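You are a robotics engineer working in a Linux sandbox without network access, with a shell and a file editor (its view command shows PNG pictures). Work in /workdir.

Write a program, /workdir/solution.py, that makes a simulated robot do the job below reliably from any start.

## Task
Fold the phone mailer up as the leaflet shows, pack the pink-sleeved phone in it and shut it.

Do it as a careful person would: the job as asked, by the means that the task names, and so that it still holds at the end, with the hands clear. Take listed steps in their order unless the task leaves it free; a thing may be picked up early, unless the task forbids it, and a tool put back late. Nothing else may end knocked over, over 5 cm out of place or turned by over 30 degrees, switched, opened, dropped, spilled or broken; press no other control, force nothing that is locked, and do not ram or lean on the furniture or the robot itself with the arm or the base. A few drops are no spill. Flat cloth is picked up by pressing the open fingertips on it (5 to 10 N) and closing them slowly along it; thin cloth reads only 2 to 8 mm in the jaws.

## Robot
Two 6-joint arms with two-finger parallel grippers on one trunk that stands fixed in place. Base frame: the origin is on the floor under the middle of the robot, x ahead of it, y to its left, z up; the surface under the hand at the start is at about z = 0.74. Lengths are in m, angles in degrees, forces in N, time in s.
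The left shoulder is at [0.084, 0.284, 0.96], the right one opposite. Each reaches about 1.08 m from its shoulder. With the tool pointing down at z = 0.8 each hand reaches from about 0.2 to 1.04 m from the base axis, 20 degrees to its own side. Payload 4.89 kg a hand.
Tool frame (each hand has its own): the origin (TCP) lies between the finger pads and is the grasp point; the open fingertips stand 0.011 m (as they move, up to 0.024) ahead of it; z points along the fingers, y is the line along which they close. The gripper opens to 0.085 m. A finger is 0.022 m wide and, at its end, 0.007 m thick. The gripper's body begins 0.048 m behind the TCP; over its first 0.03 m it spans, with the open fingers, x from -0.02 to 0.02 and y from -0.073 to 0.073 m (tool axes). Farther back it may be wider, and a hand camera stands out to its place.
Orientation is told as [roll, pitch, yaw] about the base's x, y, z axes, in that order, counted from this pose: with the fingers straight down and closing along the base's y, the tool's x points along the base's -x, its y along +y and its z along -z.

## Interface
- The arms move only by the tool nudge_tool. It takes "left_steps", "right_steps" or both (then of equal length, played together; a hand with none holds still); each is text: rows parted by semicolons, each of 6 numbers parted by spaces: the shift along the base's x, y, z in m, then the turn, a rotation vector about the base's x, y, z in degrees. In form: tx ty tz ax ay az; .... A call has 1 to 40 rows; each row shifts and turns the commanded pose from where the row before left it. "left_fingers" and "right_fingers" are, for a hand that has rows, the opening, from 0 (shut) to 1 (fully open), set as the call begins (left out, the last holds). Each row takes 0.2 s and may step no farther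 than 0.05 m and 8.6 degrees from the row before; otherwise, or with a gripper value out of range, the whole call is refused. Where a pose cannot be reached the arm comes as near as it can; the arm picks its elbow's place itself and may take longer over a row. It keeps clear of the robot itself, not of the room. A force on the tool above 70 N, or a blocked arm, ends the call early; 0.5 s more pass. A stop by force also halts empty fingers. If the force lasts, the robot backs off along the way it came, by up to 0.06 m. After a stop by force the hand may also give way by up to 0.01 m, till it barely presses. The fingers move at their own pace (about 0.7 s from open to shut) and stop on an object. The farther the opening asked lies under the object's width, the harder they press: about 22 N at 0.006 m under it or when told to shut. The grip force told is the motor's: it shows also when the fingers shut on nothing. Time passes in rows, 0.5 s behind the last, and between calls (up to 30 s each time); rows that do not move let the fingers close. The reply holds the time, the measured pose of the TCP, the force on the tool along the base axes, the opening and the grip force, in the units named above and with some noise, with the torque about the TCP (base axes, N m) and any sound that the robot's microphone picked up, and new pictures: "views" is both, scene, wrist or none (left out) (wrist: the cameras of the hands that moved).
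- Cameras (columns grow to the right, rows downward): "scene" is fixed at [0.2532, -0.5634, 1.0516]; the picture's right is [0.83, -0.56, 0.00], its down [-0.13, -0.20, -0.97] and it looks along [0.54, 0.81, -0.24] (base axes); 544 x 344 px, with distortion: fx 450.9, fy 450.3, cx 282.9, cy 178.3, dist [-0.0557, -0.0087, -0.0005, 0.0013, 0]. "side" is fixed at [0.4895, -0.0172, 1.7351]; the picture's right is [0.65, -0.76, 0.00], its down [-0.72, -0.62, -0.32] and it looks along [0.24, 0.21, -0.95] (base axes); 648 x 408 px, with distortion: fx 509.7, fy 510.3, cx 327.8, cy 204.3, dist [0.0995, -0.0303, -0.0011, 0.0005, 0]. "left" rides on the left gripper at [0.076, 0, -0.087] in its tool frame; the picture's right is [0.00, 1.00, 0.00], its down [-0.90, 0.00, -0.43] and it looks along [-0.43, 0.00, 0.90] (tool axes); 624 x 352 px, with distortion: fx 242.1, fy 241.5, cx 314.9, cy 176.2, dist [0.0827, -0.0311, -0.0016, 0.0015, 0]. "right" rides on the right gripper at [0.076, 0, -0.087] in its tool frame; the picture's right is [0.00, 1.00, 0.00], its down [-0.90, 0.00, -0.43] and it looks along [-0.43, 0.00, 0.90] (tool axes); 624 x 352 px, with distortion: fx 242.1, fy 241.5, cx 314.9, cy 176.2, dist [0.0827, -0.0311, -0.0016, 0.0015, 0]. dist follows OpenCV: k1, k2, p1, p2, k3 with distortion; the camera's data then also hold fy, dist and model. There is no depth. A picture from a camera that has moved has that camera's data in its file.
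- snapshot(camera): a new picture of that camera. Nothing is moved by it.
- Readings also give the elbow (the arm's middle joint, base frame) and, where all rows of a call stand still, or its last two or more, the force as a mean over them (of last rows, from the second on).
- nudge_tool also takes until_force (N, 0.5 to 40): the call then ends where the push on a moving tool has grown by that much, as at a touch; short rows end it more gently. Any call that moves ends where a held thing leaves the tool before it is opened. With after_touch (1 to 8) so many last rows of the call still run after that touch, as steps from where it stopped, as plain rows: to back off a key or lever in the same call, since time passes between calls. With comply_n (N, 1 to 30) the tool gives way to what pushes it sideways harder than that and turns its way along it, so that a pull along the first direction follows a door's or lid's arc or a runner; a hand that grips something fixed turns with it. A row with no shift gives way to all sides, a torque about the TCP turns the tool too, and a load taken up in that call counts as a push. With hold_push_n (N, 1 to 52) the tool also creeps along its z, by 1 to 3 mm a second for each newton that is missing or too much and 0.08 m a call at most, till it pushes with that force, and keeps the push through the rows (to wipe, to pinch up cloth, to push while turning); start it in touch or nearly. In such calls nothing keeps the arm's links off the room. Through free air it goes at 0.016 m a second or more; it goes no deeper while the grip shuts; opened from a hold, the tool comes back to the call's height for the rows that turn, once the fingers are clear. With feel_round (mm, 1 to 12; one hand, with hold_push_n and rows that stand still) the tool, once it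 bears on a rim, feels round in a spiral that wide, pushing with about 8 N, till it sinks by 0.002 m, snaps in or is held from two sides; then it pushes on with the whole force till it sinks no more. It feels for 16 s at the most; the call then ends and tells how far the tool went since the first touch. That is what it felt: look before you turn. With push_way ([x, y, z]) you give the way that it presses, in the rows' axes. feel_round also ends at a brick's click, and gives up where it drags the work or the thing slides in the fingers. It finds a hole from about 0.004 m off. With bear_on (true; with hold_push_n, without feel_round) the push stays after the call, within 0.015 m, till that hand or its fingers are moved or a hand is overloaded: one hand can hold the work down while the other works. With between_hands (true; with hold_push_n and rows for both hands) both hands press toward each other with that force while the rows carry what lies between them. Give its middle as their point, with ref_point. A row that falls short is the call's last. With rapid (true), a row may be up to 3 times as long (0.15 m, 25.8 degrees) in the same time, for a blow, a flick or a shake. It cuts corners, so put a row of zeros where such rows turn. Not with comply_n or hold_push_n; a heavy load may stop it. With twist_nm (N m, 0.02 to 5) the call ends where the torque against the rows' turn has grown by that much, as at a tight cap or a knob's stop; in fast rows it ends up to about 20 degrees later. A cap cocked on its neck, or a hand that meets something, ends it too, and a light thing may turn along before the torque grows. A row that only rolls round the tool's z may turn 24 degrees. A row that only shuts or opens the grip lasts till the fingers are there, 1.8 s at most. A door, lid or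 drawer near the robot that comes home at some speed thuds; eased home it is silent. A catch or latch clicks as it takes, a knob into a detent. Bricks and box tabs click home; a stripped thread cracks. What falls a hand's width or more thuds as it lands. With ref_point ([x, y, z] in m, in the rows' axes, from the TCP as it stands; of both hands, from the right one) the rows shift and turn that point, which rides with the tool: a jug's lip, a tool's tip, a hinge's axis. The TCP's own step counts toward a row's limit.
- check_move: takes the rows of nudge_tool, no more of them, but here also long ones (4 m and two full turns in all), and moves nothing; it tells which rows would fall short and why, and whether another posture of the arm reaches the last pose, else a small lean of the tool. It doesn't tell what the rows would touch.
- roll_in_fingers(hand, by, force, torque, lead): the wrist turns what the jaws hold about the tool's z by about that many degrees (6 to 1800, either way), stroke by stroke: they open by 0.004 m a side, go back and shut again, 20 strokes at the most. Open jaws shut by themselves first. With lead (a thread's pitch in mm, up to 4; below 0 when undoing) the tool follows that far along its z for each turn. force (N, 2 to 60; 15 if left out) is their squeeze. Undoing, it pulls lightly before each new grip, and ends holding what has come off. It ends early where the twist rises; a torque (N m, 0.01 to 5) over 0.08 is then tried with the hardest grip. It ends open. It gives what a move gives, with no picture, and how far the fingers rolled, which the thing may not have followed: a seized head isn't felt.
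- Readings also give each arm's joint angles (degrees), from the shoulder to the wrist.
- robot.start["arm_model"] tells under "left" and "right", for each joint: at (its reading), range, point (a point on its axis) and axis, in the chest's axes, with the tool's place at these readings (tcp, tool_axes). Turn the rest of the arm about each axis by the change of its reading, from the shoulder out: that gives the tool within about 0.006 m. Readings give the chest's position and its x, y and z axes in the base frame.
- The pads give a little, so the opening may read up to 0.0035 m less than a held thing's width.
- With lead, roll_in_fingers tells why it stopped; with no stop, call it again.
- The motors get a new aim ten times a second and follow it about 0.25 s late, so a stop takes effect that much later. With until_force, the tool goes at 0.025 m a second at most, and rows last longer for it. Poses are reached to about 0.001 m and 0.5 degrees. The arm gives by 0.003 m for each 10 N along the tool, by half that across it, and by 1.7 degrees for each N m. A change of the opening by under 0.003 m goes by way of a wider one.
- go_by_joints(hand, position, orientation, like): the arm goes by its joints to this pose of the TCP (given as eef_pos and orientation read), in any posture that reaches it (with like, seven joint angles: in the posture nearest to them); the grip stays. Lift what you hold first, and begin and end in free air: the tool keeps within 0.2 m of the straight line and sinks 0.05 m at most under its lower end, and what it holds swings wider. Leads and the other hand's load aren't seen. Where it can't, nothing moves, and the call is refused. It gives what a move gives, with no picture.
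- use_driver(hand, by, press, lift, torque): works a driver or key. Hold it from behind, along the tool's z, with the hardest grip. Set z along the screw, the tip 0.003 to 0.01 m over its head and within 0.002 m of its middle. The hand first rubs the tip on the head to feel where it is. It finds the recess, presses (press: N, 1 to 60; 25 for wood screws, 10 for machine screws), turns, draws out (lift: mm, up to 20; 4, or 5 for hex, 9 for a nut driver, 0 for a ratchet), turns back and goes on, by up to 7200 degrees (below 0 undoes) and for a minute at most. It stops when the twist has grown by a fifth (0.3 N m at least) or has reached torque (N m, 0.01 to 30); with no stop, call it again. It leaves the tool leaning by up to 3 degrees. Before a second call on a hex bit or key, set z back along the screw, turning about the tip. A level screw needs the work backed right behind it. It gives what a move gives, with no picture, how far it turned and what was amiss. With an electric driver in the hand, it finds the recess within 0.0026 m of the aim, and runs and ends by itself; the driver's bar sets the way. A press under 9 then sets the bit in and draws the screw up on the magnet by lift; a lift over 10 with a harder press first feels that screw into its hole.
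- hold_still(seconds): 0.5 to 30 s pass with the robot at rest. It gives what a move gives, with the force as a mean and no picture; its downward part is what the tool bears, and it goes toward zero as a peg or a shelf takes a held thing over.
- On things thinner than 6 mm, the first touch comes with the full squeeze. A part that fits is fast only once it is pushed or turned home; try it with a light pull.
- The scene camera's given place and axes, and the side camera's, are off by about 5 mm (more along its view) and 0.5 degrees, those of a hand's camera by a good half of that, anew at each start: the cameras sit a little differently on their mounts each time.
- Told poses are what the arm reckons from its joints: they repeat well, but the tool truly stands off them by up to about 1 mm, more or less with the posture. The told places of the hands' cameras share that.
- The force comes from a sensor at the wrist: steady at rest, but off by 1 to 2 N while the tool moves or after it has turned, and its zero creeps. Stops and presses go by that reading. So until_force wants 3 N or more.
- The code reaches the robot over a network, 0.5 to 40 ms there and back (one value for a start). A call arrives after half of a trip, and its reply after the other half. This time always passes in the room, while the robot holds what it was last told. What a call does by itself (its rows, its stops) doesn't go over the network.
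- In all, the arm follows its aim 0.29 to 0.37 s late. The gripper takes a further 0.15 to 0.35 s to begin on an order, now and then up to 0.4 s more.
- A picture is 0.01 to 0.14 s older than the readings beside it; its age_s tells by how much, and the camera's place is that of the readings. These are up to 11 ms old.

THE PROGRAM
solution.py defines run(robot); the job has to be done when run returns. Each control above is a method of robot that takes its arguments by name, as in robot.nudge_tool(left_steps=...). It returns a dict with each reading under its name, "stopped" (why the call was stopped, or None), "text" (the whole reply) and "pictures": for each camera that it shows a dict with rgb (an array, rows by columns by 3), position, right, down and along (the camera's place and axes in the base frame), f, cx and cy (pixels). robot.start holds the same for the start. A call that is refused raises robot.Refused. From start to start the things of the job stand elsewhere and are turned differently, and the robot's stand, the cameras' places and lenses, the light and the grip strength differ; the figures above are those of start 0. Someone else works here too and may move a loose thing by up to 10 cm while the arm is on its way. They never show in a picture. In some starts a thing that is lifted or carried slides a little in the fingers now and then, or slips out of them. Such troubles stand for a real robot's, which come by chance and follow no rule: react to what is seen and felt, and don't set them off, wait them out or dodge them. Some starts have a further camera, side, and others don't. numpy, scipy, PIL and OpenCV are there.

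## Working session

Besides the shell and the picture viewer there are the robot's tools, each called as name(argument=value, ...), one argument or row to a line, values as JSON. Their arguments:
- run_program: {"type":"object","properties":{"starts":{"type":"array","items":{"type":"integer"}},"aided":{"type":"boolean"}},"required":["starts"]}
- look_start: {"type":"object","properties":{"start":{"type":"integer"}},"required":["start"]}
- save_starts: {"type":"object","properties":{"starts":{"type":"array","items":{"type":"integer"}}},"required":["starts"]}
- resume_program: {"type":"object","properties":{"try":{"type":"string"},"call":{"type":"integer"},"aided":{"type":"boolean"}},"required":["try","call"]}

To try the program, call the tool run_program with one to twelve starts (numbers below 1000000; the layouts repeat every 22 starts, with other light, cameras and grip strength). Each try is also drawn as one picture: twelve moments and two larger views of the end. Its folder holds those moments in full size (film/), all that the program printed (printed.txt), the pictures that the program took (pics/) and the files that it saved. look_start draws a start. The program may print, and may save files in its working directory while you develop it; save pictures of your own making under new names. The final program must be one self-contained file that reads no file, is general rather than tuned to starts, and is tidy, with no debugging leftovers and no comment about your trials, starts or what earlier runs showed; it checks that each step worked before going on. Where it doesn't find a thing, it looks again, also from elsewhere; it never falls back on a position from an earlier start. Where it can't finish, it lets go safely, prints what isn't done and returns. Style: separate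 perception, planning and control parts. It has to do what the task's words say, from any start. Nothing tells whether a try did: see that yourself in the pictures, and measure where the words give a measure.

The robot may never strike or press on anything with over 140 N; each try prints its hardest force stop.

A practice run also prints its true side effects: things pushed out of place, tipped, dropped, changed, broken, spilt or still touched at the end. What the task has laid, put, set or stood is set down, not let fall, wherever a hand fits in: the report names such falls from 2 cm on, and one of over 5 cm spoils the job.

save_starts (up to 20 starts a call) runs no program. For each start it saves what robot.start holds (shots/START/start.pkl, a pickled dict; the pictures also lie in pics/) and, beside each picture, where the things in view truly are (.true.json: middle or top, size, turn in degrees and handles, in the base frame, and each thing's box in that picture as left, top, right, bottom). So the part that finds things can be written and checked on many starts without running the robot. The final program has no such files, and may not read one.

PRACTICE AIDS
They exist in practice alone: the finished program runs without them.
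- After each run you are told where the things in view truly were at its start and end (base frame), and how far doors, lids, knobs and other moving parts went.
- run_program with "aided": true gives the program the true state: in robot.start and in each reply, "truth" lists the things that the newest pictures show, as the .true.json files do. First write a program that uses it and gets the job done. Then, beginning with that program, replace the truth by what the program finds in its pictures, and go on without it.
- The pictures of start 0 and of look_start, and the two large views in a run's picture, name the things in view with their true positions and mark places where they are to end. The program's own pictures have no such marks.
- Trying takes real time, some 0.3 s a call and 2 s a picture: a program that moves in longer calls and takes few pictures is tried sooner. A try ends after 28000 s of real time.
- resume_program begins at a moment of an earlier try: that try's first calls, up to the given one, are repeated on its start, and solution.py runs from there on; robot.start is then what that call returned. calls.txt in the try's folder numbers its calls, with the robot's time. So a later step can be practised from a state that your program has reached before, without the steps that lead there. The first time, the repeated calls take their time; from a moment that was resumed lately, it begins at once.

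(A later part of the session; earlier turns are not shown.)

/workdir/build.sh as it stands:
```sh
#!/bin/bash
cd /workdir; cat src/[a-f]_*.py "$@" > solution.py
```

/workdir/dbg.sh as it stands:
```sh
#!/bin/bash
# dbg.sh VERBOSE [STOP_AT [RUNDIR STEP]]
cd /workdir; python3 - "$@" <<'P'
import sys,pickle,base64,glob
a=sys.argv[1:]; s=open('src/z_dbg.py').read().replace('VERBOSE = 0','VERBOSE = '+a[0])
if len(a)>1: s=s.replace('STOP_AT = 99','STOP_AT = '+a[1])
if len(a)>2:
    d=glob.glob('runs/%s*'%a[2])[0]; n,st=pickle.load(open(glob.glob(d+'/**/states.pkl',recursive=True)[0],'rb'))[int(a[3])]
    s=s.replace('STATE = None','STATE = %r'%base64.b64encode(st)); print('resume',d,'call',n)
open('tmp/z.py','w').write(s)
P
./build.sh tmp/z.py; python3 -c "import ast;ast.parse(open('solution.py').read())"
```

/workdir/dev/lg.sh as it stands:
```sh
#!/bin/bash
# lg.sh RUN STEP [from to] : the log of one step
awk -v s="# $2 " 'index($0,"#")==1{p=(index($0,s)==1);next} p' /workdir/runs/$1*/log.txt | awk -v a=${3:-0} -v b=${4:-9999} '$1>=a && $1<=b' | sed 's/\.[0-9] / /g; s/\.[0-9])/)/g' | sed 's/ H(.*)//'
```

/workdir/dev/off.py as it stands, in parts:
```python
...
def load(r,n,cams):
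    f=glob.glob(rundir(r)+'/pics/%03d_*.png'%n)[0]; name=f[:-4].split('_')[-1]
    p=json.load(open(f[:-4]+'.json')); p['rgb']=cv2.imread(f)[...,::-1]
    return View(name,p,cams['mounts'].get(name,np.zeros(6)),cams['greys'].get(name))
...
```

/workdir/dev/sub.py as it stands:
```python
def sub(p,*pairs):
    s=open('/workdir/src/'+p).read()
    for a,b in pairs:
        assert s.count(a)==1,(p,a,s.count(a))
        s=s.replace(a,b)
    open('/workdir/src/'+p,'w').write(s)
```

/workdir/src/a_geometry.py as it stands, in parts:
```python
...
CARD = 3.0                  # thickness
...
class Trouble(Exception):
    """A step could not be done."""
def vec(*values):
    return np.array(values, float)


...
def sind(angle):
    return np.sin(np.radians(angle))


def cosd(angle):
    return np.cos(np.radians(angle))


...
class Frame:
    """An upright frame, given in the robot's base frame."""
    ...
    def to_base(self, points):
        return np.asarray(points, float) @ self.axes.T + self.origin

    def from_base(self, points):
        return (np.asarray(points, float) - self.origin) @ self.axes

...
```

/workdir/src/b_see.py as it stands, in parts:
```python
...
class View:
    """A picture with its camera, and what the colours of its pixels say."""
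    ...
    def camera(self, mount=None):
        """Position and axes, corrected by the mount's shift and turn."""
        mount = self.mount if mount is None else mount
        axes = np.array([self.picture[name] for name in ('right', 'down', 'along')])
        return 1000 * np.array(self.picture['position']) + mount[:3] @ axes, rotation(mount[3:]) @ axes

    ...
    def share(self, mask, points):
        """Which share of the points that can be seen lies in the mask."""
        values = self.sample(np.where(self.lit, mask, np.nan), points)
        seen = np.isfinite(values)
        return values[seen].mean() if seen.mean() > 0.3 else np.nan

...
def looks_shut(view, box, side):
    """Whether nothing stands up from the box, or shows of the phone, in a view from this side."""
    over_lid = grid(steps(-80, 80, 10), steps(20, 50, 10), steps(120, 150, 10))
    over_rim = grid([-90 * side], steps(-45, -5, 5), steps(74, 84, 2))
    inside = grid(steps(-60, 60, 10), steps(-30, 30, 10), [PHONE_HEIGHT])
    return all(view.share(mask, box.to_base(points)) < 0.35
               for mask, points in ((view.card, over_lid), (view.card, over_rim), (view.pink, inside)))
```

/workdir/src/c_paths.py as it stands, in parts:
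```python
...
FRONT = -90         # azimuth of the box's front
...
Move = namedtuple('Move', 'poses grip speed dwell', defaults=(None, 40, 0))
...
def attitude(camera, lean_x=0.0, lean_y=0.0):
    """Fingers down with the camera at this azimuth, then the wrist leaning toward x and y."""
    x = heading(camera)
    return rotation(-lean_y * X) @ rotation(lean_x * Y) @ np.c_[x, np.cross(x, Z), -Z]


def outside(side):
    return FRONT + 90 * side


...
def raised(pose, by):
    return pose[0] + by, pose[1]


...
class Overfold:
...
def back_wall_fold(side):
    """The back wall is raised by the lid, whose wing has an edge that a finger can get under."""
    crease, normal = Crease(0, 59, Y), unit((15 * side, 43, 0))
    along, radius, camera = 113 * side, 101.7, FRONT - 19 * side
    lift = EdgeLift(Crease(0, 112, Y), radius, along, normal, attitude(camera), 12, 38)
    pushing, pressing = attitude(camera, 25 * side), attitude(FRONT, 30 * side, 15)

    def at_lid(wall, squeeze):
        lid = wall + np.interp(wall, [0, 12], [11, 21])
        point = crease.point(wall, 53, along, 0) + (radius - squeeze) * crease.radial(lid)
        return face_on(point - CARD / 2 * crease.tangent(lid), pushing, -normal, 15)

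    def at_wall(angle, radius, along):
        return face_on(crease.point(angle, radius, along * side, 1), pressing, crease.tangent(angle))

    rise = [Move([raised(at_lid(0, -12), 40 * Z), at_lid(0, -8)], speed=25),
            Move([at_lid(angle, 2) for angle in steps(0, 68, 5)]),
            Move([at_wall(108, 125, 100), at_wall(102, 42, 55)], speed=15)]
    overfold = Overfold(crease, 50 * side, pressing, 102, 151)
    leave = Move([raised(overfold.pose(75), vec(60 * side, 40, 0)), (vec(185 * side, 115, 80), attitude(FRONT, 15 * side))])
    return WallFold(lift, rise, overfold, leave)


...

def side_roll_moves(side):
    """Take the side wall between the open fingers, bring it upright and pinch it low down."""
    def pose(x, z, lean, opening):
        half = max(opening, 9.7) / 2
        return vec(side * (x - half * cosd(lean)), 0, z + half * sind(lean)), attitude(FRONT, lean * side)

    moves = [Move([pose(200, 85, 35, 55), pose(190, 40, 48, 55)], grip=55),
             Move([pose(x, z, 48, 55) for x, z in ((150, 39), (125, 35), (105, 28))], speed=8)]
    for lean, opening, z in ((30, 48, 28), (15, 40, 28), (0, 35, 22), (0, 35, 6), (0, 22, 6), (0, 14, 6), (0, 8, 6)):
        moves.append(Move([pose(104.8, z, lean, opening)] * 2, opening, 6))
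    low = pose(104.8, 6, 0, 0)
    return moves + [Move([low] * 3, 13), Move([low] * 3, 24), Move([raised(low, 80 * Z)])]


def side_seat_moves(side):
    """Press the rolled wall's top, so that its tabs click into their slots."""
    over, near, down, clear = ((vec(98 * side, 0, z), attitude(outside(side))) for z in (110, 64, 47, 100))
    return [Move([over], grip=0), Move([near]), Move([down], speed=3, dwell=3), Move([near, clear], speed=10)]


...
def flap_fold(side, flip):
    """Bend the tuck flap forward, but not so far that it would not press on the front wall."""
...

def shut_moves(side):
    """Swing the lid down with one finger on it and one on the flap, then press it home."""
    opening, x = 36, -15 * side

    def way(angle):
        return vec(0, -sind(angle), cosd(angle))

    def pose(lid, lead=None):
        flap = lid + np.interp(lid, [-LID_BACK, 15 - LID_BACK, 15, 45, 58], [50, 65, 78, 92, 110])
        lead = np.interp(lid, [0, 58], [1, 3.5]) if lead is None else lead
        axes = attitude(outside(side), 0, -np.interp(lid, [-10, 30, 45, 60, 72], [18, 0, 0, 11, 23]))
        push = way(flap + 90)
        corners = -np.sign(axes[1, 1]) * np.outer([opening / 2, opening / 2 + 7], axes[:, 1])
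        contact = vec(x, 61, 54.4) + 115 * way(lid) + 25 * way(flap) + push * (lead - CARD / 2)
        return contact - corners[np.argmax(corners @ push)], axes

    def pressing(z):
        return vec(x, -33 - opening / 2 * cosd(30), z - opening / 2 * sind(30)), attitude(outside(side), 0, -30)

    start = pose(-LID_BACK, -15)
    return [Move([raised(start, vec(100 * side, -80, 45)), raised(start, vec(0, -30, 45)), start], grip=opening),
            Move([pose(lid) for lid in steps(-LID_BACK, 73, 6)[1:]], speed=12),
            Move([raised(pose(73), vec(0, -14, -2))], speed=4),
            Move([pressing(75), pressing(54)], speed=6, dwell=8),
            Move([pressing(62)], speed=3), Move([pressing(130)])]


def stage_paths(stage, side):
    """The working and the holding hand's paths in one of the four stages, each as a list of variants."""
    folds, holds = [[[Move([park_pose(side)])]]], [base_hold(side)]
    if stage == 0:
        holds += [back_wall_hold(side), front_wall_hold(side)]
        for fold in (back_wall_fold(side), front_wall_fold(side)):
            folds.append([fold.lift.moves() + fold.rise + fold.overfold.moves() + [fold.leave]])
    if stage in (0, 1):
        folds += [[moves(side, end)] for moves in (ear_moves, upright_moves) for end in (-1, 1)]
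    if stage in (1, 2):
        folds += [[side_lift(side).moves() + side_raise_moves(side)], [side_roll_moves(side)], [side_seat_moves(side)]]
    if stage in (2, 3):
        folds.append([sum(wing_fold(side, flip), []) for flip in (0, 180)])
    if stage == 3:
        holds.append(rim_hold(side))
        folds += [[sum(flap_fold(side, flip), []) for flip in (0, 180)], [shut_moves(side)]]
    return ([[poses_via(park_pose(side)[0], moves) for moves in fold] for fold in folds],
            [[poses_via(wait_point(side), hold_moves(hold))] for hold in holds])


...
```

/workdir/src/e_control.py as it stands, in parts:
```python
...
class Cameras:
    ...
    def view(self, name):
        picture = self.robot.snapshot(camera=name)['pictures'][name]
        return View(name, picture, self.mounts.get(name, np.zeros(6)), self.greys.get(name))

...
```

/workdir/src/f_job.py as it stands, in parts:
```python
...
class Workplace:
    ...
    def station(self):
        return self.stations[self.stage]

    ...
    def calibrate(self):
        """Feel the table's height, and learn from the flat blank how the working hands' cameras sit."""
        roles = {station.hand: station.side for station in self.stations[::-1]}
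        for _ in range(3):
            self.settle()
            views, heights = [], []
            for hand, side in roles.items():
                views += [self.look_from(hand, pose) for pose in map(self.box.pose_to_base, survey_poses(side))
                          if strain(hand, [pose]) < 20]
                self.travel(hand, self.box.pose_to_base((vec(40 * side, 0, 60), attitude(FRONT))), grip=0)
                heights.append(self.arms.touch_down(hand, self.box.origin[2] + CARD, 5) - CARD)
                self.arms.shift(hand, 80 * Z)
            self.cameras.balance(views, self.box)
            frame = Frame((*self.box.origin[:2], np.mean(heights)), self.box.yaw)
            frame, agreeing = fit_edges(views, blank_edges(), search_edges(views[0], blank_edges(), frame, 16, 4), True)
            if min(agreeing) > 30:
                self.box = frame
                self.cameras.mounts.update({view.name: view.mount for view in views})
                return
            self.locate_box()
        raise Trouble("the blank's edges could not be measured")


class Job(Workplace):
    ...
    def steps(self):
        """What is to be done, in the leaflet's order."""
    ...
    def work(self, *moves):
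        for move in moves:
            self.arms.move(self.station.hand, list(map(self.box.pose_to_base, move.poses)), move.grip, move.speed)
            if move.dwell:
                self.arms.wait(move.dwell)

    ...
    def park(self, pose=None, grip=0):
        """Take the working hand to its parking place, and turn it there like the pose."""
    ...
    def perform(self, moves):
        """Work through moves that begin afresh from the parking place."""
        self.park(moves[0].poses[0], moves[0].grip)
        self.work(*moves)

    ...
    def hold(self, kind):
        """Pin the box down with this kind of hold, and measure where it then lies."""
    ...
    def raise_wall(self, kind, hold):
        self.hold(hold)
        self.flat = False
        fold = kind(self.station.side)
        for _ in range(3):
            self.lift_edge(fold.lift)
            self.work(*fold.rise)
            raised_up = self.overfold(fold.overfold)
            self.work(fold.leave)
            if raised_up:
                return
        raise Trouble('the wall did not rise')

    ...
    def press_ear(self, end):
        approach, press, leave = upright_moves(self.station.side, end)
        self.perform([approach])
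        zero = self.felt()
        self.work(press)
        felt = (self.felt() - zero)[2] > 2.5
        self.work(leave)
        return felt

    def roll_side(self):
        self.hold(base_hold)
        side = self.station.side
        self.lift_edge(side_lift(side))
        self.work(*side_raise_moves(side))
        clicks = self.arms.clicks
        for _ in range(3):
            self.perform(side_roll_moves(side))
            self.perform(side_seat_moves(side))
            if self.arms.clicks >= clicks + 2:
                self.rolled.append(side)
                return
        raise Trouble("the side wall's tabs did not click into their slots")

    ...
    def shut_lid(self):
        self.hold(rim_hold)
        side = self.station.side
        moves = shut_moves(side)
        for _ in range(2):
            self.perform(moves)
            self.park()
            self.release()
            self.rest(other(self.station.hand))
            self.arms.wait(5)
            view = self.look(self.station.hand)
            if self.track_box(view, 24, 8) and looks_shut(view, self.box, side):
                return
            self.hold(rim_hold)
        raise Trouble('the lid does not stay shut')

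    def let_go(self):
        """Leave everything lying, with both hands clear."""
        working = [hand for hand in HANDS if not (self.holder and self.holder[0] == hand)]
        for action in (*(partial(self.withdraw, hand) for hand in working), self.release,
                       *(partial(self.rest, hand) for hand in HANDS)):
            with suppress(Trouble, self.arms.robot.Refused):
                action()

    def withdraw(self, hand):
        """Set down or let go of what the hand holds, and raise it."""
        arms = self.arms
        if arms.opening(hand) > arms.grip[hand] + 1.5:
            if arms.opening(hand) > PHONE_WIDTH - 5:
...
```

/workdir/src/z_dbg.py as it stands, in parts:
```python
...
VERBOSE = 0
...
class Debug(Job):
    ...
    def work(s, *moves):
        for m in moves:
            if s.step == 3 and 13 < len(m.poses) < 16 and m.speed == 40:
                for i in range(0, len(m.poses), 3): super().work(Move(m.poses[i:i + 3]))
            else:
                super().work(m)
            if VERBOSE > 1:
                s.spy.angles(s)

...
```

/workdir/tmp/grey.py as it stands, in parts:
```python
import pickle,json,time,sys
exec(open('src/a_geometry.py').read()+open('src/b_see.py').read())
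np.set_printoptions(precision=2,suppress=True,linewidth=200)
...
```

```bash
cd /workdir && for r in 044_start33 044_start22 044_start25; do echo == $r; dev/lg.sh $r 3 | grep -A14 -m1 'L=3[0-9]\|L=2[5-9]' | cut -c1-90; done
```

```text
== 044_start33
132 n r(-117 204 62) F(-5 9 3) o0 LLW=2 BW=5 L=29
133 n r(-117 207 66) F(-1 -1 -0) o0 BW=-0 L=6
134 n r(-110 230 5) F(-2 -1 0) o0
135 n r(-111 212 43) F(-3 10 2) o0 LLW=4 BW=2 L=25
136 n r(-111 190 78) F(-4 4 1) o0 LLW=6 BW=9 L=37
137 n r(-111 162 104) F(-3 0 -1) o0 BW=19 L=45
138 n r(-110 129 124) F(-3 0 -0) o0 BW=32 L=48
139 n r(-110 92 134) F(-2 0 0) o0 BW=46 L=51
140 n r(-53 61 49) F(-10 2 15) o0 LLW=-1 L=137 TF=-18 BW=8 RLW=-2
141 n r(-53 28 35) F(-2 10 37) o0 TF=-91 LLW=-10 L=141 BW=52 RLW=-10
142 n r(-53 25 33) F(-1 12 50) o0 LLW=-14 L=143 RLW=-14
143 n r(-54 23 29) F(-5 13 56) o4 TF=-93 LLW=-18 RLW=-18
144 h r(-54 20 24) F(-3 4 41) o5 TF=-96 LLW=-39 L=148 RLW=-38
145 n r(-50 78 32) F(-2 -4 3) o0 LLW=-26 TF=-54 L=143 BW=19 RLW=-26
146 n r(-185 114 80) F(-1 -1 -0) o0 TF=-56 L=142 LLW=-24 BW=22 RLW=-23
== 044_start22
105 n r(116 203 64) F(3 11 3) o0 RLW=4 BW=3 L=33
106 n r(118 208 66) F(-2 0 -0) o0 RLW=1 BW=-0 L=8
107 n r(110 230 5) F(-0 1 -1) o0
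108 n r(111 212 43) F(-0 6 -0) o0 RLW=4 BW=4 L=24
109 n r(110 190 77) F(1 4 -1) o0 RLW=6 BW=13 L=34
110 n r(110 163 104) F(0 3 -2) o0 RLW=8 BW=25 L=38
111 n r(110 130 124) F(-0 3 -1) o0 BW=39
112 n r(110 93 134) F(-0 3 -1) o0 BW=55
113 n r(49 62 43) F(1 3 1) o0 BW=104 RLW=1 L=19
114 n r(51 34 28) F(0 20 8) o0 RBE=-13 BW=142 L=-30 LBE=-13
115 n r(50 31 24) F(1 20 16) o0 RBE=-29 BW=148 L=-39 LBE=-29
116 n r(50 30 22) F(2 19 13) o0 RBE=-44 L=-44 BW=151 LBE=-44
117 h r(50 27 20) F(2 15 12) o0 RBE=-52 L=-48 BW=154 LBE=-56
118 n r(49 79 30) F(0 0 -1) o0 RBE=-28 BW=99 L=-25 LBE=-31
119 n r(185 115 79) F(-0 1 -1) o0 BW=89
== 044_start25
136 n l(-116 203 62) F(-5 16 1) o0 LLW=3 BW=4 L=30
137 n l(-118 208 66) F(-1 5 -2) o0 LLW=1 BW=-0 L=6
138 n l(-109 231 5) F(-2 5 -2) o0
139 n l(-110 212 42) F(-2 11 -2) o0 LLW=3 BW=5 L=21
140 n l(-111 191 78) F(-3 10 -2) o0 LLW=7 BW=13 L=32
141 n l(-110 163 104) F(-3 7 -3) o0 BW=22 L=40
142 n l(-110 130 124) F(-3 7 -2) o0 BW=36 L=43
143 n l(-109 93 134) F(-2 7 -1) o0 BW=50 L=45
144 n l(-49 61 42) F(-5 9 -1) o0 BW=101 LLW=1 L=22
145 n l(-50 33 27) F(-3 25 6) o0 LBE=-11 BW=141 L=-30 RBE=-11
146 n l(-50 31 24) F(-5 26 13) o0 LBE=-25 BW=146 L=-38 RBE=-25
147 n l(-50 29 22) F(-4 25 13) o0 LBE=-34 BW=149 L=-42 RBE=-34
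148 h l(-50 26 20) F(-6 19 9) o0 LBE=-51 L=-47 BW=153 RBE=-53
149 n l(-49 79 30) F(-3 6 -3) o0 LBE=-28 BW=98 L=-23 RBE=-29
150 n l(-184 114 79) F(-2 7 -3) o0 BW=88
```

```bash
cd /workdir && ls runs/044_start25/pics | tail -4; ls runs/044_start25/*.pkl | tail -3; cat dev/cases.py; cat dev/tile.py
```

```text
498_right.json
498_right.png
499_side.json
499_side.png
runs/044_start25/case1720.pkl
runs/044_start25/case1788.pkl
runs/044_start25/states.pkl
# cases.py RUNGLOB [draw case numbers] : re-run the tracker on the recorded cases
exec(open('/workdir/dev/off.py').read())
I=[]; show=[int(a) for a in sys.argv[2:]]
for d in sorted(glob.glob('/workdir/runs/%s*'%sys.argv[1])):
    out=[]
    for f in sorted(glob.glob(d+'/case*.pkl')):
        n=int(f[-8:-4])//4
        if show and n not in show: continue
        name,pic,mount,grey,prior,flat,rolled,dist,ang,truth,ok,res=pickle.load(open(f,'rb'))
        v=View(name,pic,mount,grey); e=blank_edges() if flat else tray_edges(rolled)
        fr,a=fit_edges([v],e,search_edges(v,e,Frame(*prior),dist,ang))
        err=(*Frame(*truth).from_base(fr.origin)[:2],wrap(fr.yaw-truth[1])) if truth else (0,0,0)
        out.append('%d%s[%d](%.1f %.1f %.1f)'%(n,'F' if flat else 'T%d'%len(rolled),a[0],*err))
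        if show: I.append(draw(v,e,fr))
    print(d[-11:],*out)
if I: cv2.imwrite('/workdir/tmp/v.png',np.vstack(I))
import cv2,numpy as np,glob,sys
d=glob.glob('runs/%s*'%sys.argv[1])[0]; I=[]
for n in sys.argv[2:]:
    f=glob.glob(d+'/pics/%03d_*.png'%int(n))[0] if n.isdigit() else glob.glob(d+'/'+n)[0]
    im=cv2.resize(cv2.imread(f),(624,352)); cv2.putText(im,f.split('/')[-1],(4,16),0,.5,(0,255,255),1); I.append(im)
if len(I)%2 and len(I)>1: I.append(0*I[0])
cv2.imwrite('tmp/v.png',np.vstack([np.hstack(I[i:i+2]) for i in range(0,len(I),2)]))
```

```bash
cd /workdir && cat dev/off.py && cat > dev/shutview.py <<'E'
# shutview.py RUN.. : the last tracker case of each run with the probes of looks_shut
exec(open('/workdir/dev/off.py').read())
I=[]
for r in sys.argv[1:]:
    r,_,k=r.partition(':')
    d=glob.glob('/workdir/runs/%s*'%r)[0]
    f=sorted(glob.glob(d+'/case*.pkl'))[-1] if not k else glob.glob(d+'/case%04d.pkl'%(int(k)*4))[0]
    name,pic,mount,grey,prior,flat,rolled,dist,ang,truth,ok,res=pickle.load(open(f,'rb'))
    v=View(name,pic,mount,grey); box=Frame(*res); side=int(np.sign(box.from_base(v.camera()[0])[0]))
    print(r,f[-12:],side,ok,looks_shut(v,box,side))
    im=np.ascontiguousarray(np.asarray(pic['rgb'])[...,::-1]).astype(np.uint8)
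    I.append(np.hstack([im,np.where(v.card[...,None],im,im//4)]))
cv2.imwrite('/workdir/tmp/v.png',np.vstack(I))
E
python3 dev/shutview.py 044_start25 044_start22 044_start23:420
```

```text
import pickle,json,time,sys,glob
exec(''.join(open(f).read() for f in sorted(glob.glob('/workdir/src/[a-f]_*.py'))))
np.set_printoptions(precision=1,suppress=True,linewidth=200)
def rundir(r): return glob.glob('/workdir/runs/%s*'%r)[0]
def state(r,i):
    S=pickle.load(open(rundir(r)+'/states.pkl','rb')); _,n,old,mine,arms,cams=pickle.loads(S[i][1]); return Frame(*mine['box']),mine,cams
def load(r,n,cams):
    f=glob.glob(rundir(r)+'/pics/%03d_*.png'%n)[0]; name=f[:-4].split('_')[-1]
    p=json.load(open(f[:-4]+'.json')); p['rgb']=cv2.imread(f)[...,::-1]
    return View(name,p,cams['mounts'].get(name,np.zeros(6)),cams['greys'].get(name))
def pix(v,P):
    h,w=v.lit.shape; u,vv=np.meshgrid(np.arange(w),np.arange(h)); return np.c_[v.sample(u,P),v.sample(vv,P)]
def draw(v,edges,frame,scale=2):
    im=cv2.resize(np.ascontiguousarray(v.picture['rgb'][...,::-1]),None,fx=scale,fy=scale); im=cv2.convertScaleAbs(im,alpha=1.5)
    found,hs,rays=trace_edges(v,edges,frame,3); pos,ax=v.camera(); P=pix(v,frame.to_base(v.silhouette(edges,frame)))
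    for p in P:
        if np.isfinite(p).all(): cv2.circle(im,tuple(((p+.5)*scale).astype(int)),1,(0,0,255),-1)
    for p in pix(v,pos+rays@ax):
        if np.isfinite(p).all(): cv2.circle(im,tuple(((p+.5)*scale).astype(int)),1,(0,255,0),-1)
    return im
044_start25 case1788.pkl 1 True True
044_start22 case1680.pkl -1 True True
044_start23 case1680.pkl -1 True False
```

View /workdir/tmp/v.png

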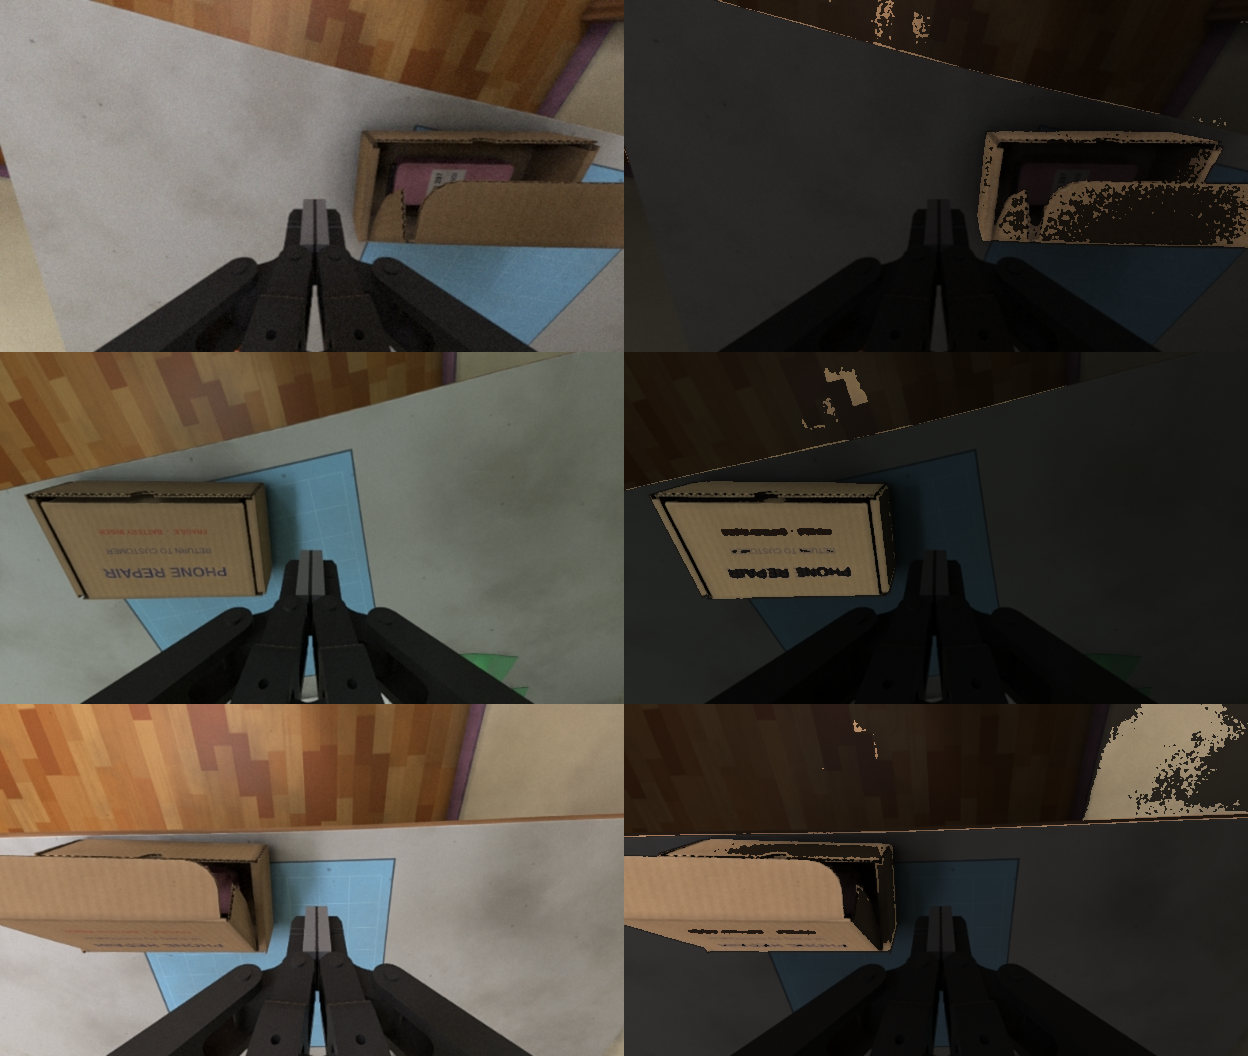

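```bash
cd /workdir && python3 - <<'E'
exec(open('dev/sub.py').read())
s=open('src/c_paths.py').read()
a=s.index('def shut_moves(side):'); b=s.index('def stage_paths')
new='''# Shutting the lid: the moves that bring it forward, the one that tucks its flap in, and those that press it home.
Shutting = namedtuple('Shutting', 'swing tuck press')


def shutting(side, lead=3):
    """The front finger pushes the flap, `lead` mm further than geometry asks; the back one rides on the lid."""
    opening, x = 46, -15 * side

    def way(angle):
        return vec(0, -sind(angle), cosd(angle))

    def pose(lid, flap=56):
        axes = attitude(outside(side), 0, -np.interp(lid, [-10, 30, 48, 72], [18, 0, 0, 24]))
        push = way(lid + flap + 90)
        corners = -np.sign(axes[1, 1]) * np.outer([opening / 2, opening / 2 + 7], axes[:, 1])
        contact = (vec(x, 63.5, 54.3) + 115 * way(lid) + 31 * way(lid + flap)
                   + push * (np.interp(flap, [56, 100], [0, lead]) - CARD / 2))
        return contact - corners[np.argmax(corners @ push)], axes

    def pressing(z):
        return vec(x, -33 - opening / 2 * cosd(30), z - opening / 2 * sind(30)), attitude(outside(side), 0, -30)

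    start = pose(-50)
    swing = [Move([raised(start, vec(100 * side, -110, 70)), raised(start, vec(0, -30, 70)), start], grip=opening),
             Move([pose(lid) for lid in steps(-50, 50, 7)[1:]], speed=20)]
    tuck = Move([pose(lid, np.interp(lid, [50, 57], [56, 108])) for lid in (*steps(50, 57, 1), *steps(60, 71, 3))], speed=8)
    press = [Move([raised(pose(71, 108), vec(0, -16, 1))], speed=4),
             Move([pressing(75), pressing(54)], speed=6, dwell=8), Move([pressing(62)], speed=3), Move([pressing(130)])]
    return Shutting(swing, tuck, press)


'''
open('src/c_paths.py','w').write(s[:a]+new+s[b:])
sub('c_paths.py',
("        folds += [[sum(flap_fold(side, flip), []) for flip in (0, 180)], [shut_moves(side)]]",
 "        swing, tuck, press = shutting(side)\n        folds += [[sum(flap_fold(side, flip), []) for flip in (0, 180)], [swing + [tuck] + press]]"),
("            Move([at_wall(108, 125, 100), at_wall(102, 42, 55)], speed=15)]",
 "            Move([at_wall(82, 112, 88), at_wall(70, 70, 80), at_wall(82, 56, 75), at_wall(102, 42, 55)], speed=15)]"),
)
s=open('src/c_paths.py').read()
a=s.index('def side_roll_moves(side):'); b=s.index('def side_seat_moves')
new='''def astride_side(side, x, z, lean, opening):
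    """The open fingers on both sides of the side wall, with the outer one's end at x and z."""
    half = max(opening, 9.7) / 2
    return vec(side * (x - half * cosd(lean)), 0, z + half * sind(lean)), attitude(FRONT, lean * side)


def side_roll_moves(side):
    """Take the side wall between the open fingers and bring it upright."""
    pose = partial(astride_side, side)
    return [Move([pose(200, 85, 35, 55), pose(190, 40, 48, 55)], grip=55),
            Move([pose(x, z, 48, 55) for x, z in ((150, 39), (125, 35), (105, 28))], speed=8),
            *(Move([pose(104.8, z, lean, opening)] * 2, opening, 6)
              for lean, opening, z in ((30, 48, 28), (15, 40, 28), (0, 35, 22)))]


def side_pinch_moves(side):
    """Pinch the upright side wall low down, which brings its tabs over their slots."""
    return [Move([astride_side(side, 104.8, 6, 0, opening)] * 2, opening, 6) for opening in (35, 22, 14, 8)]


'''
open('src/c_paths.py','w').write(s[:a]+new+s[b:])
sub('c_paths.py',("[side_roll_moves(side)], [side_seat_moves(side)]]","[side_seat_moves(side)],\n                  [side_roll_moves(side) + side_pinch_moves(side)]]"))
sub('f_job.py',
('''        for _ in range(3):
            self.perform(side_roll_moves(side))
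            self.perform(side_seat_moves(side))
            if self.arms.clicks >= clicks + 2:
                self.rolled.append(side)
                return
        raise Trouble("the side wall's tabs did not click into their slots")
''','''        upright = False
        for _ in range(3):
            self.perform([Move([astride_side(side, 115, 90, 0, 35)], grip=35)] if upright else side_roll_moves(side))
            self.pinch_side()
            upright = self.seat_side()
            if upright and self.arms.clicks >= clicks + 2:
                self.rolled.append(side)
                return
        raise Trouble("the side wall's tabs did not click into their slots")

    def pinch_side(self):
        """Pinch the side wall together; where its tabs drag on the base, lift them a little."""
        moves = side_pinch_moves(self.station.side)
        self.work(*moves)
        pose = moves[-1].poses[-1]
        for _ in range(3):
            if self.arms.opening(self.station.hand) > 11:
                pose = raised(pose, 2.5 * Z)
                self.work(Move([pose] * 3, grip=0))
        self.work(Move([pose] * 3, grip=13), Move([pose] * 3, grip=24), Move([raised(pose, 80 * Z)]))

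    def seat_side(self):
        """Press on the side wall; False if its top is not felt."""
        over, near, down, leave = side_seat_moves(self.station.side)
        self.perform([over, near])
        zero = self.felt()
        self.work(down)
        felt = (self.felt() - zero)[2] > 5
        self.work(leave)
        return felt
'''),
('''            self.work(*fold.rise)
            raised_up''','''            zero = self.felt()
            self.work(*fold.rise)
            if np.linalg.norm(self.felt() - zero) > 14:
                raise Trouble('the wall jams instead of rising')
            raised_up'''),
('''        self.hold(rim_hold)
        side = self.station.side
        moves = shut_moves(side)
        for _ in range(2):
            self.perform(moves)
            self.park()
''','''        side = self.station.side
        for _ in range(3):
            self.hold(rim_hold)
            self.perform(shutting(side).swing)
            self.tuck_flap()
            self.work(*shutting(side).press)
            self.park()
'''),
('''                return
            self.hold(rim_hold)
        raise Trouble('the lid does not stay shut')
''','''                return
        raise Trouble('the lid does not stay shut')

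    def tuck_flap(self):
        """Lower the flap inside of the front wall; where it lands on the wall, bend it further."""
        zero = self.felt()
        for lead in (3, 7, 11):
            tuck = shutting(self.station.side, lead).tuck
            self.work(tuck)
            if (self.felt() - zero)[2] < 10:
                return
            self.work(tuck._replace(poses=tuck.poses[::-1]))
        raise Trouble('the flap does not go into the box')
'''))
sub('b_see.py',('''    return all(view.share(mask, box.to_base(points)) < 0.35
               for mask, points in ((view.card, over_lid), (view.card, over_rim), (view.pink, inside)))''',
'''    card = view.warmth > 0.6
    return all(view.share(mask, box.to_base(points)) < 0.35
               for mask, points in ((card, over_lid), (card, over_rim), (view.pink, inside)))'''))
sub('z_dbg.py',("            else:\n                super().work(m)","            elif s.step == 16 and VERBOSE and len(m.poses) > 10:\n                for i in range(0, len(m.poses), 2): super().work(Move(m.poses[i:i + 2], speed=m.speed))\n            else:\n                super().work(m)"))
E
python3 dev/shutview.py 044_start25 044_start22 044_start23:420 044_start24 044_start43; cat dev/dry.py | head -60
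```

```text
044_start25 case1788.pkl 1 True False
044_start22 case1680.pkl -1 True True
044_start23 case1680.pkl -1 True False
044_start24 case1612.pkl -1 True True
044_start43 case1844.pkl -1 True False
"""kinematic dry run of the final program; vision and forces are stubbed"""
import sys,json,glob,traceback
sys.path.insert(0,'/workdir/dev')
import fake
exec(''.join(open(f).read() for f in sorted(glob.glob('/workdir/src/[a-f]_*.py'))))
def plate(o,a,b,poly):
    poly=np.array(poly,np.float32); G=grid(steps(poly[:,0].min(),poly[:,0].max(),6),steps(poly[:,1].min(),poly[:,1].max(),6))
    G=np.array([g for g in G if cv2.pointPolygonTest(poly,tuple(map(float,g)),True)>-.5]); return o+G[:,:1]*a+G[:,1:]*b
def rect(a,b,c,d): return [(a,c),(b,c),(b,d),(a,d)]
def mailer(job):
    P={}; done=job.done
    if 'raise the back wall' in done:
        up=vec(0,sind(25),cosd(25)); fw=vec(0,-cosd(25),sind(25)); h=vec(0,61,54.4)
        P['back']=plate(vec(0,59,0),X,Z,rect(-100,100,0,53)); P['lid']=plate(h,X,up,rect(-92,92,0,115))
        f=46 if 'fold the tuck flap' in done else 0
        P['flap']=plate(h+115*up,X,up*cosd(f)+fw*sind(f),rect(-87,87,0,46))
        for s in(1,-1):
            a=100 if s in job.wings else 0
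            P['wing%+d'%s]=plate(h+92*s*X,s*X*cosd(a)+fw*sind(a),up,[(0,3),(19,12),(33,31),(43,55),(43,94),(0,109)])
    if 'raise the front wall' in done: P['front']=plate(vec(0,-59,0),X,Z,rect(-100,100,0,53))
    for s in job.rolled: P['side%+d'%s]=np.r_[plate(vec(103*s,0,0),Y,Z,rect(-56,56,0,56)),plate(vec(96*s,0,0),Y,Z,rect(-56,56,0,56))]
    return P
class Robot(fake.Fake):
    def __init__(s,k): super().__init__(k); s.near={}; s.low=[]
    def rep(s):
        o=super().rep(); o['text']='heard: click, click'
        for h in s.p: o[h+'_opening']={0:3,49:56}.get(round(s.g[h]),s.g[h])/1000; o[h+'_ft_force']=[0,0,0]
        return o
    def note(s,k,v,lim):
        if v<lim: s.near[k]=min(s.near.get(k,1e9),round(v))
    def nudge_tool(s,**a):
        s.n+=1; rows={h:[np.array(r.split(),float) for r in a[h+'_steps'].split(';')] for h in s.p if a.get(h+'_steps')}
        for h in rows:
            assert len(rows[h])<=40 and all(np.linalg.norm(r[:3])<=.05 and np.linalg.norm(r[3:])<=8.6 for r in rows[h])
            if a.get(h+'_fingers') is not None: s.g[h]=a[h+'_fingers']*85
        n=len(next(iter(rows.values()))); s.t+=.2*n+.5; J=s.job; M={k:J.box.to_base(v) for k,v in mailer(J).items()} if not J.moving else {}
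        for i in range(n):
            for h in rows:
                r=rows[h][i]; s.p[h]=s.p[h]+r[:3]; s.R[h]=rotation(r[3:])@s.R[h]
            if i%2 and i<n-1: continue
            K={h:fake.ik(h,s.p[h],s.R[h]) for h in s.p}; B={h:fake.solid(s.p[h],s.R[h],s.g[h]) for h in s.p}
            for h in rows:
                k=K[h]; s.note(h[0]+' reach',805-k['d']*1000,0); s.note(h[0]+' q6',170-abs(k['q'][5]),0)
                if abs(k['q'][5]-s.q6[h])>100: s.note(h[0]+' wrap',-1,0)
                s.q6[h]=k['q'][5]; s.note(h[0]+' wrist low',k['J4'][2]*1000-810,0)
                Q=fake.pts(B[h]); s.note(h[0]+' body low',fake.pts(B[h][2:6]+B[h][8:])[:,2].min()-748,0)
                if J.table: s.tmax=max(getattr(s,'tmax',-1e9),J.table.edge.from_base(np.r_[Q,fake.armballs(k)])[:,1].max())
                if J.stations and J.holder: L=J.box.from_base(Q); s.low.append(L[L[:,2]<26,:2])
                free=J.holder and J.holder[0]==h or not J.working
                for name,P in M.items():
                    touch=J.step[:14] in('fold a wing of','fold the tuck ','shut the lid') and name[:3] in('lid','win','fla') or J.step=='raise the back wall'
                    if free and not(J.step=='shut the lid' and J.holder and name[:4]=='side'): s.note(f'{h[0]} {name}',fake.dist(P,B[h]).min(),9)
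                    elif not touch: s.note(f'{h[0]} work {name}',fake.dist(P,B[h] if name[:3] in('lid','win','fla') else B[h][2:6]+B[h][8:]).min(),5)
            s.note('hands',min(fake.dist(fake.pts(B['left']),B['right']).min(),fake.dist(fake.pts(B['right']),B['left']).min()),10)
            L,R=fake.armballs(K['left']),fake.armballs(K['right'])
            s.note('arms',min(np.linalg.norm(L[:,None]-R,axis=2).min()-110,fake.dist(L,B['right']).min()-55,fake.dist(R,B['left']).min()-55),20)
        return s.rep()
Arms.press=lambda *a:None
def touch(s,h,z,f): p,A=s.pose(h); s.move(h,[(vec(*p[:2],z),A)]); return z
Arms.touch_down=touch
```

```bash
cd /workdir && sed -n 60,200p dev/dry.py; ./dbg.sh 1 99 044_start25 16
```

```text
Arms.touch_down=touch
Cameras.view=lambda s,n:View(n,s.robot.start['pictures'][n],np.zeros(6)) if s.robot.n==0 else None
Cameras.balance0=Cameras.balance; Cameras.balance=lambda s,v,b:s.balance0(v,b) if v[0] else None
class Dry(Job):
    working=moving=False
    def track_box(s,*a): return True
    def locate_phone(s,v): s.phone=s.true; s.look_at_phone(s.phone.origin)
    def look_at_phone(s,near):
        hand=min(HANDS,key=lambda hand:np.linalg.norm(SHOULDERS[hand]-near)-150*(hand not in s.resting)); s.look_from(hand,overlook_pose(hand,near,70)); return s.phone
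    def clear_the_way(s):
        s.table=s.table._replace(first=-600,bare=s.table.bare*0+1)
        print('  ',[(x.hand[0],x.side,s.table.edge.from_base(x.frame.origin)[:2].round().tolist(),round(x.frame.yaw)) for i,x in enumerate(s.stations) if i==0 or x.frame is not s.stations[0].frame],'park',in_the_way(s.phone,s.box,s.stations))
        if in_the_way(s.phone,s.box,s.stations): s.bring_phone(plan_parking(s.phone,s.table,s.box,s.stations))
    def calibrate(s):
        s.settle()
        for hand,side in {x.hand:x.side for x in s.stations[::-1]}.items():
            n=[s.look_from(hand,p) for p in map(s.box.pose_to_base,survey_poses(side)) if strain(hand,[p])<20]
            if len(n)<3: print('   only',len(n),'views',hand)
            s.travel(hand,s.box.pose_to_base((vec(40*side,0,60),attitude(FRONT))),grip=0)
    def carry(s,g): s.moving=True; h=super().carry(g); s.moving=False; s.carries+=1; return h
    def drag(s,g): s.drags+=1; return super().drag(g)
    def work(s,*m): s.working=True; super().work(*m); s.working=False
    def pin(s,k): super().pin(k); return True
    def lift_edge(s,l): s.perform(l.moves())
    def press_ear(s,e): super().press_ear(e); return True
    def is_packed(s,p): return True
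    def overfold(s,o): s.work(*o.moves()); return True
    def fold_wing(s): super().fold_wing(); s.wings.append(s.station.side)
    def shut_lid(s):
        s.hold(rim_hold); m=shut_moves(s.station.side); s.perform(m); s.done=[]; s.park()
if __name__=='__main__':
  for k in map(int,sys.argv[1:]):
    r=Robot(k); j=r.job=Dry(r); j.done=[]; j.wings=[]; j.drags=j.carries=0
    p=[t for t in r.T if t['name'].startswith('pink')][0]; j.true=Frame((*vec(*p['centre'][:2])*1000,740),p['yaw']+90)
    try:
        for j.step,f in j.steps()+[('end',j.let_go)]:
            f(); j.done.append(j.step)
            if r.near: print('  ',k,j.stage,j.step,r.near); r.near={}
    except Trouble as e: print('TROUBLE',j.step,e)
    L=np.vstack(r.low); d=room_for(np.c_[L,0*L[:,0]],np.zeros((1,3)),vec(0))[0]
    print(k,'calls',r.n,'t',round(r.t),'drags',j.drags,'carries',j.carries,'tmax %.0f'%r.tmax,'low out %.0f'%d.max(),L[d.argmax()].round(),flush=True)
resume runs/044_start25 call 417
```

resume_program(
  try="044_start25",
  call=417,
  aided=true,
)

```text
start 25: the program ran to its end; ended at 855 s after 45 calls; force stops 0; side effects: none; picture: runs/045_start25/film.png
truly, at the start (base frame, m): phone mailer middle [0.745, -0.055, 0.741], turned -77.0 degrees; pink-sleeved phone middle [0.694, 0.408, 0.75], turned 115.0 degrees; phone mailer inside top [0.749, -0.054, 0.743], turned -77.0 degrees; phone mailer right front ear middle [0.691, -0.197, 0.741], turned to -0.0 degrees (shut 90.0, open 0.0); phone mailer right inner wall middle [0.788, -0.239, 0.741], turned to 0.0 degrees (shut 90.0, open 0.0); phone mailer right wall top middle [0.781, -0.211, 0.741], turned to 0.0 degrees (shut 90.0, open 0.0); phone mailer right outer wall middle [0.774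, -0.182, 0.741], turned to -0.0 degrees (shut 90.0, open 0.0); phone mailer front wall middle [0.662, -0.074, 0.741], turned to 0.0 degrees (shut 90.0, open 0.0); phone mailer right back ear middle [0.855, -0.159, 0.741], turned to 0.0 degrees (shut 90.0, open 0.0); phone mailer left inner wall middle [0.703, 0.129, 0.741], turned to 0.0 degrees (shut 90.0, open 0.0); phone mailer left front ear middle [0.635, 0.049, 0.741], turned to -0.0 degrees (shut 90.0, open 0.0); phone mailer left wall top middle [0.709, 0.101, 0.741], turned to 0.0 degrees (shut 90.0, open 0.0); phone mailer left outer wall middle [0.716, 0.072, 0.741], turned to -0.0 degrees (shut 90.0, open 0.0); phone mailer back wall middle [0.829, -0.036, 0.741], turned to -0.0 degrees (shut 90.0, open 0.0); phone mailer right lid wing middle [0.937, -0.125, 0.741], turned to 0.0 degrees (shut 90.0, open 0.0)
truly, at the end (base frame, m): phone mailer middle [0.658, -0.083, 0.741], turned -77.0 degrees; pink-sleeved phone middle [0.658, -0.085, 0.753], turned -167.0 degrees; phone mailer inside top [0.662, -0.082, 0.743], turned -77.0 degrees; phone mailer tuck flap middle [0.603, -0.095, 0.771], turned to 90.8 degrees (shut 90.0, open 0.0); phone mailer front wall middle [0.6, -0.096, 0.768], turned to 88.5 degrees (shut 90.0, open 0.0); phone mailer right front ear middle [0.647, -0.188, 0.767], turned to 89.5 degrees (shut 90.0, open 0.0); phone mailer right wall top middle [0.68, -0.18, 0.795], turned to 89.2 degrees (shut 90.0, open 0.0); phone mailer lid middle [0.658, -0.083, 0.794], turned to 88.7 degrees (shut 90.0, open 0.0); phone mailer right lid wing middle [0.676, -0.169, 0.775], turned to 100.4 degrees (shut 90.0, open 0.0); phone mailer right inner wall middle [0.679, -0.177, 0.769], turned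 to 90.0 degrees (shut 90.0, open 0.0); phone mailer right outer wall middle [0.681, -0.184, 0.768], turned to 89.5 degrees (shut 90.0, open 0.0); phone mailer left front ear middle [0.603, 0.007, 0.767], turned to 90.0 degrees (shut 90.0, open 0.0); phone mailer left wall top middle [0.636, 0.015, 0.795], turned to 87.4 degrees (shut 90.0, open 0.0); phone mailer left outer wall middle [0.635, 0.018, 0.768], turned to 89.5 degrees (shut 90.0, open 0.0); phone mailer left lid wing middle [0.637, 0.003, 0.775], turned to 100.3 degrees (shut 90.0, open 0.0); phone mailer left inner wall middle [0.637, 0.011, 0.769], turned to 91.9 degrees (shut 90.0, open 0.0)
truly, parts that move: phone mailer right front ear turns from 90 (shut) to 0 (open) degrees: -0 at the start, -37.7 to 161.7 on the way, 89.5 at the end; phone mailer right inner wall turns from 90 (shut) to 0 (open) degrees: 0 at the start, 0 to 106.9 on the way, 90 at the end; phone mailer right wall top turns from 90 (shut) to 0 (open) degrees: 0 at the start, 0 to 99.3 on the way, 89.2 at the end; phone mailer right outer wall turns from 90 (shut) to 0 (open) degrees: -0 at the start, -0 to 90.9 on the way, 89.5 at the end; phone mailer front wall turns from 90 (shut) to 0 (open) degrees: 0 at the start, 0 to 148.9 on the way, 88.5 at the end; phone mailer right back ear turns from 90 (shut) to 0 (open) degrees: 0 at the start, -52.6 to 162.8 on the way, 89.5 at the end; phone mailer left inner wall turns from 90 (shut) to 0 (open) degrees: 0 at the start, 0 to 108.1 on the way, 91.9 at the end; phone mailer left front ear turns from 90 (shut) to 0 (open) degrees: -0 at the start, -37.7 to 160.9 on the way, 90 at the end
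   track421 r 24 [65] True err(0.4 0.8 0.1)
   pin True (-106.0 -4.9 53.5) (-6.6 12.9 27.4)
   track430 r 12 [41] True err(0.3 0.8 0.1)
   track460 r 24 [64] True err(-0.1 0.6 0.2)
16@417 the lid err(-0.1 0.6 0.2) BW=91 L=89 TF=91
DONE t=852
```

```bash
cd /workdir; dev/lg.sh 045_start25 16 431 462 | cut -c1-90
```

```text
431 s err(0 0 0)
432 n r(160 -59 170) F(-3 1 1) o46
433 n r(-15 179 169) F(-3 1 3) o46
434 n r(-15 152 185) F(-4 1 2) o46
435 n r(-15 122 196) F(-4 2 2) o46 L=-12
436 n r(-15 92 200) F(-4 2 2) o46 TF=46 L=-1
437 n r(-15 61 193) F(-3 2 2) o46 L=10
438 n r(-15 32 179) F(-4 3 3) o46 TF=49 L=22
439 n r(-15 6 158) F(-3 2 3) o46 TF=55 L=33 BW=87
440 n r(-15 -22 134) F(-3 2 3) o46 L=43 BW=91
441 n r(-15 -31 122) F(-5 1 4) o46 L=49
442 n r(-14 -30 117) F(-5 -0 5) o46 TF=65
443 n r(-15 -28 106) F(-4 -2 6) o47 TF=83 L=53
444 n r(-14 -24 97) F(-3 -4 6) o47 TF=102 L=56
445 n r(-14 -18 92) F(-3 -6 7) o47 TF=117 L=59
446 n r(-14 -21 82) F(-3 -4 6) o47 L=67 BW=89
447 n r(-14 -22 74) F(-3 -3 4) o47 L=70
448 n r(-14 -23 70) F(-2 -3 4) o46 L=72
449 n r(-15 -37 71) F(-3 4 3) o46 TF=99
450 n r(-15 -52 43) F(-3 -0 3) o46 TF=91 L=89 BW=91
451 h r(-14 -52 43) F(-3 0 3) o46
452 n r(-14 -52 50) F(-3 1 2) o46
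453 n r(-15 -52 119) F(-3 1 2) o46
454 n r(160 -59 170) F(-0 -0 -0) o0
455 n l(-106 -4 65) F(-3 15 -6) o0
456 n l(-150 -50 114) F(-3 15 -5) o0
457 n l(-304 -229 239) F(-2 12 -4) o0
458 h r(160 -58 170) F(-0 0 -0) o0
459 n r(160 -58 170) F(-0 -0 -0) o0
460 s err(-0 -0 0)
461 s err(-0 0 0)
462 n r(81 -275 240) F(-1 0 0) o0
```

```bash
cd /workdir
./dbg.sh 0 99 044_start25 16 && sed -i 's/for lead in (3, 7, 11):/for lead in (11,):/' solution.py
```

```text
resume runs/044_start25 call 417
```

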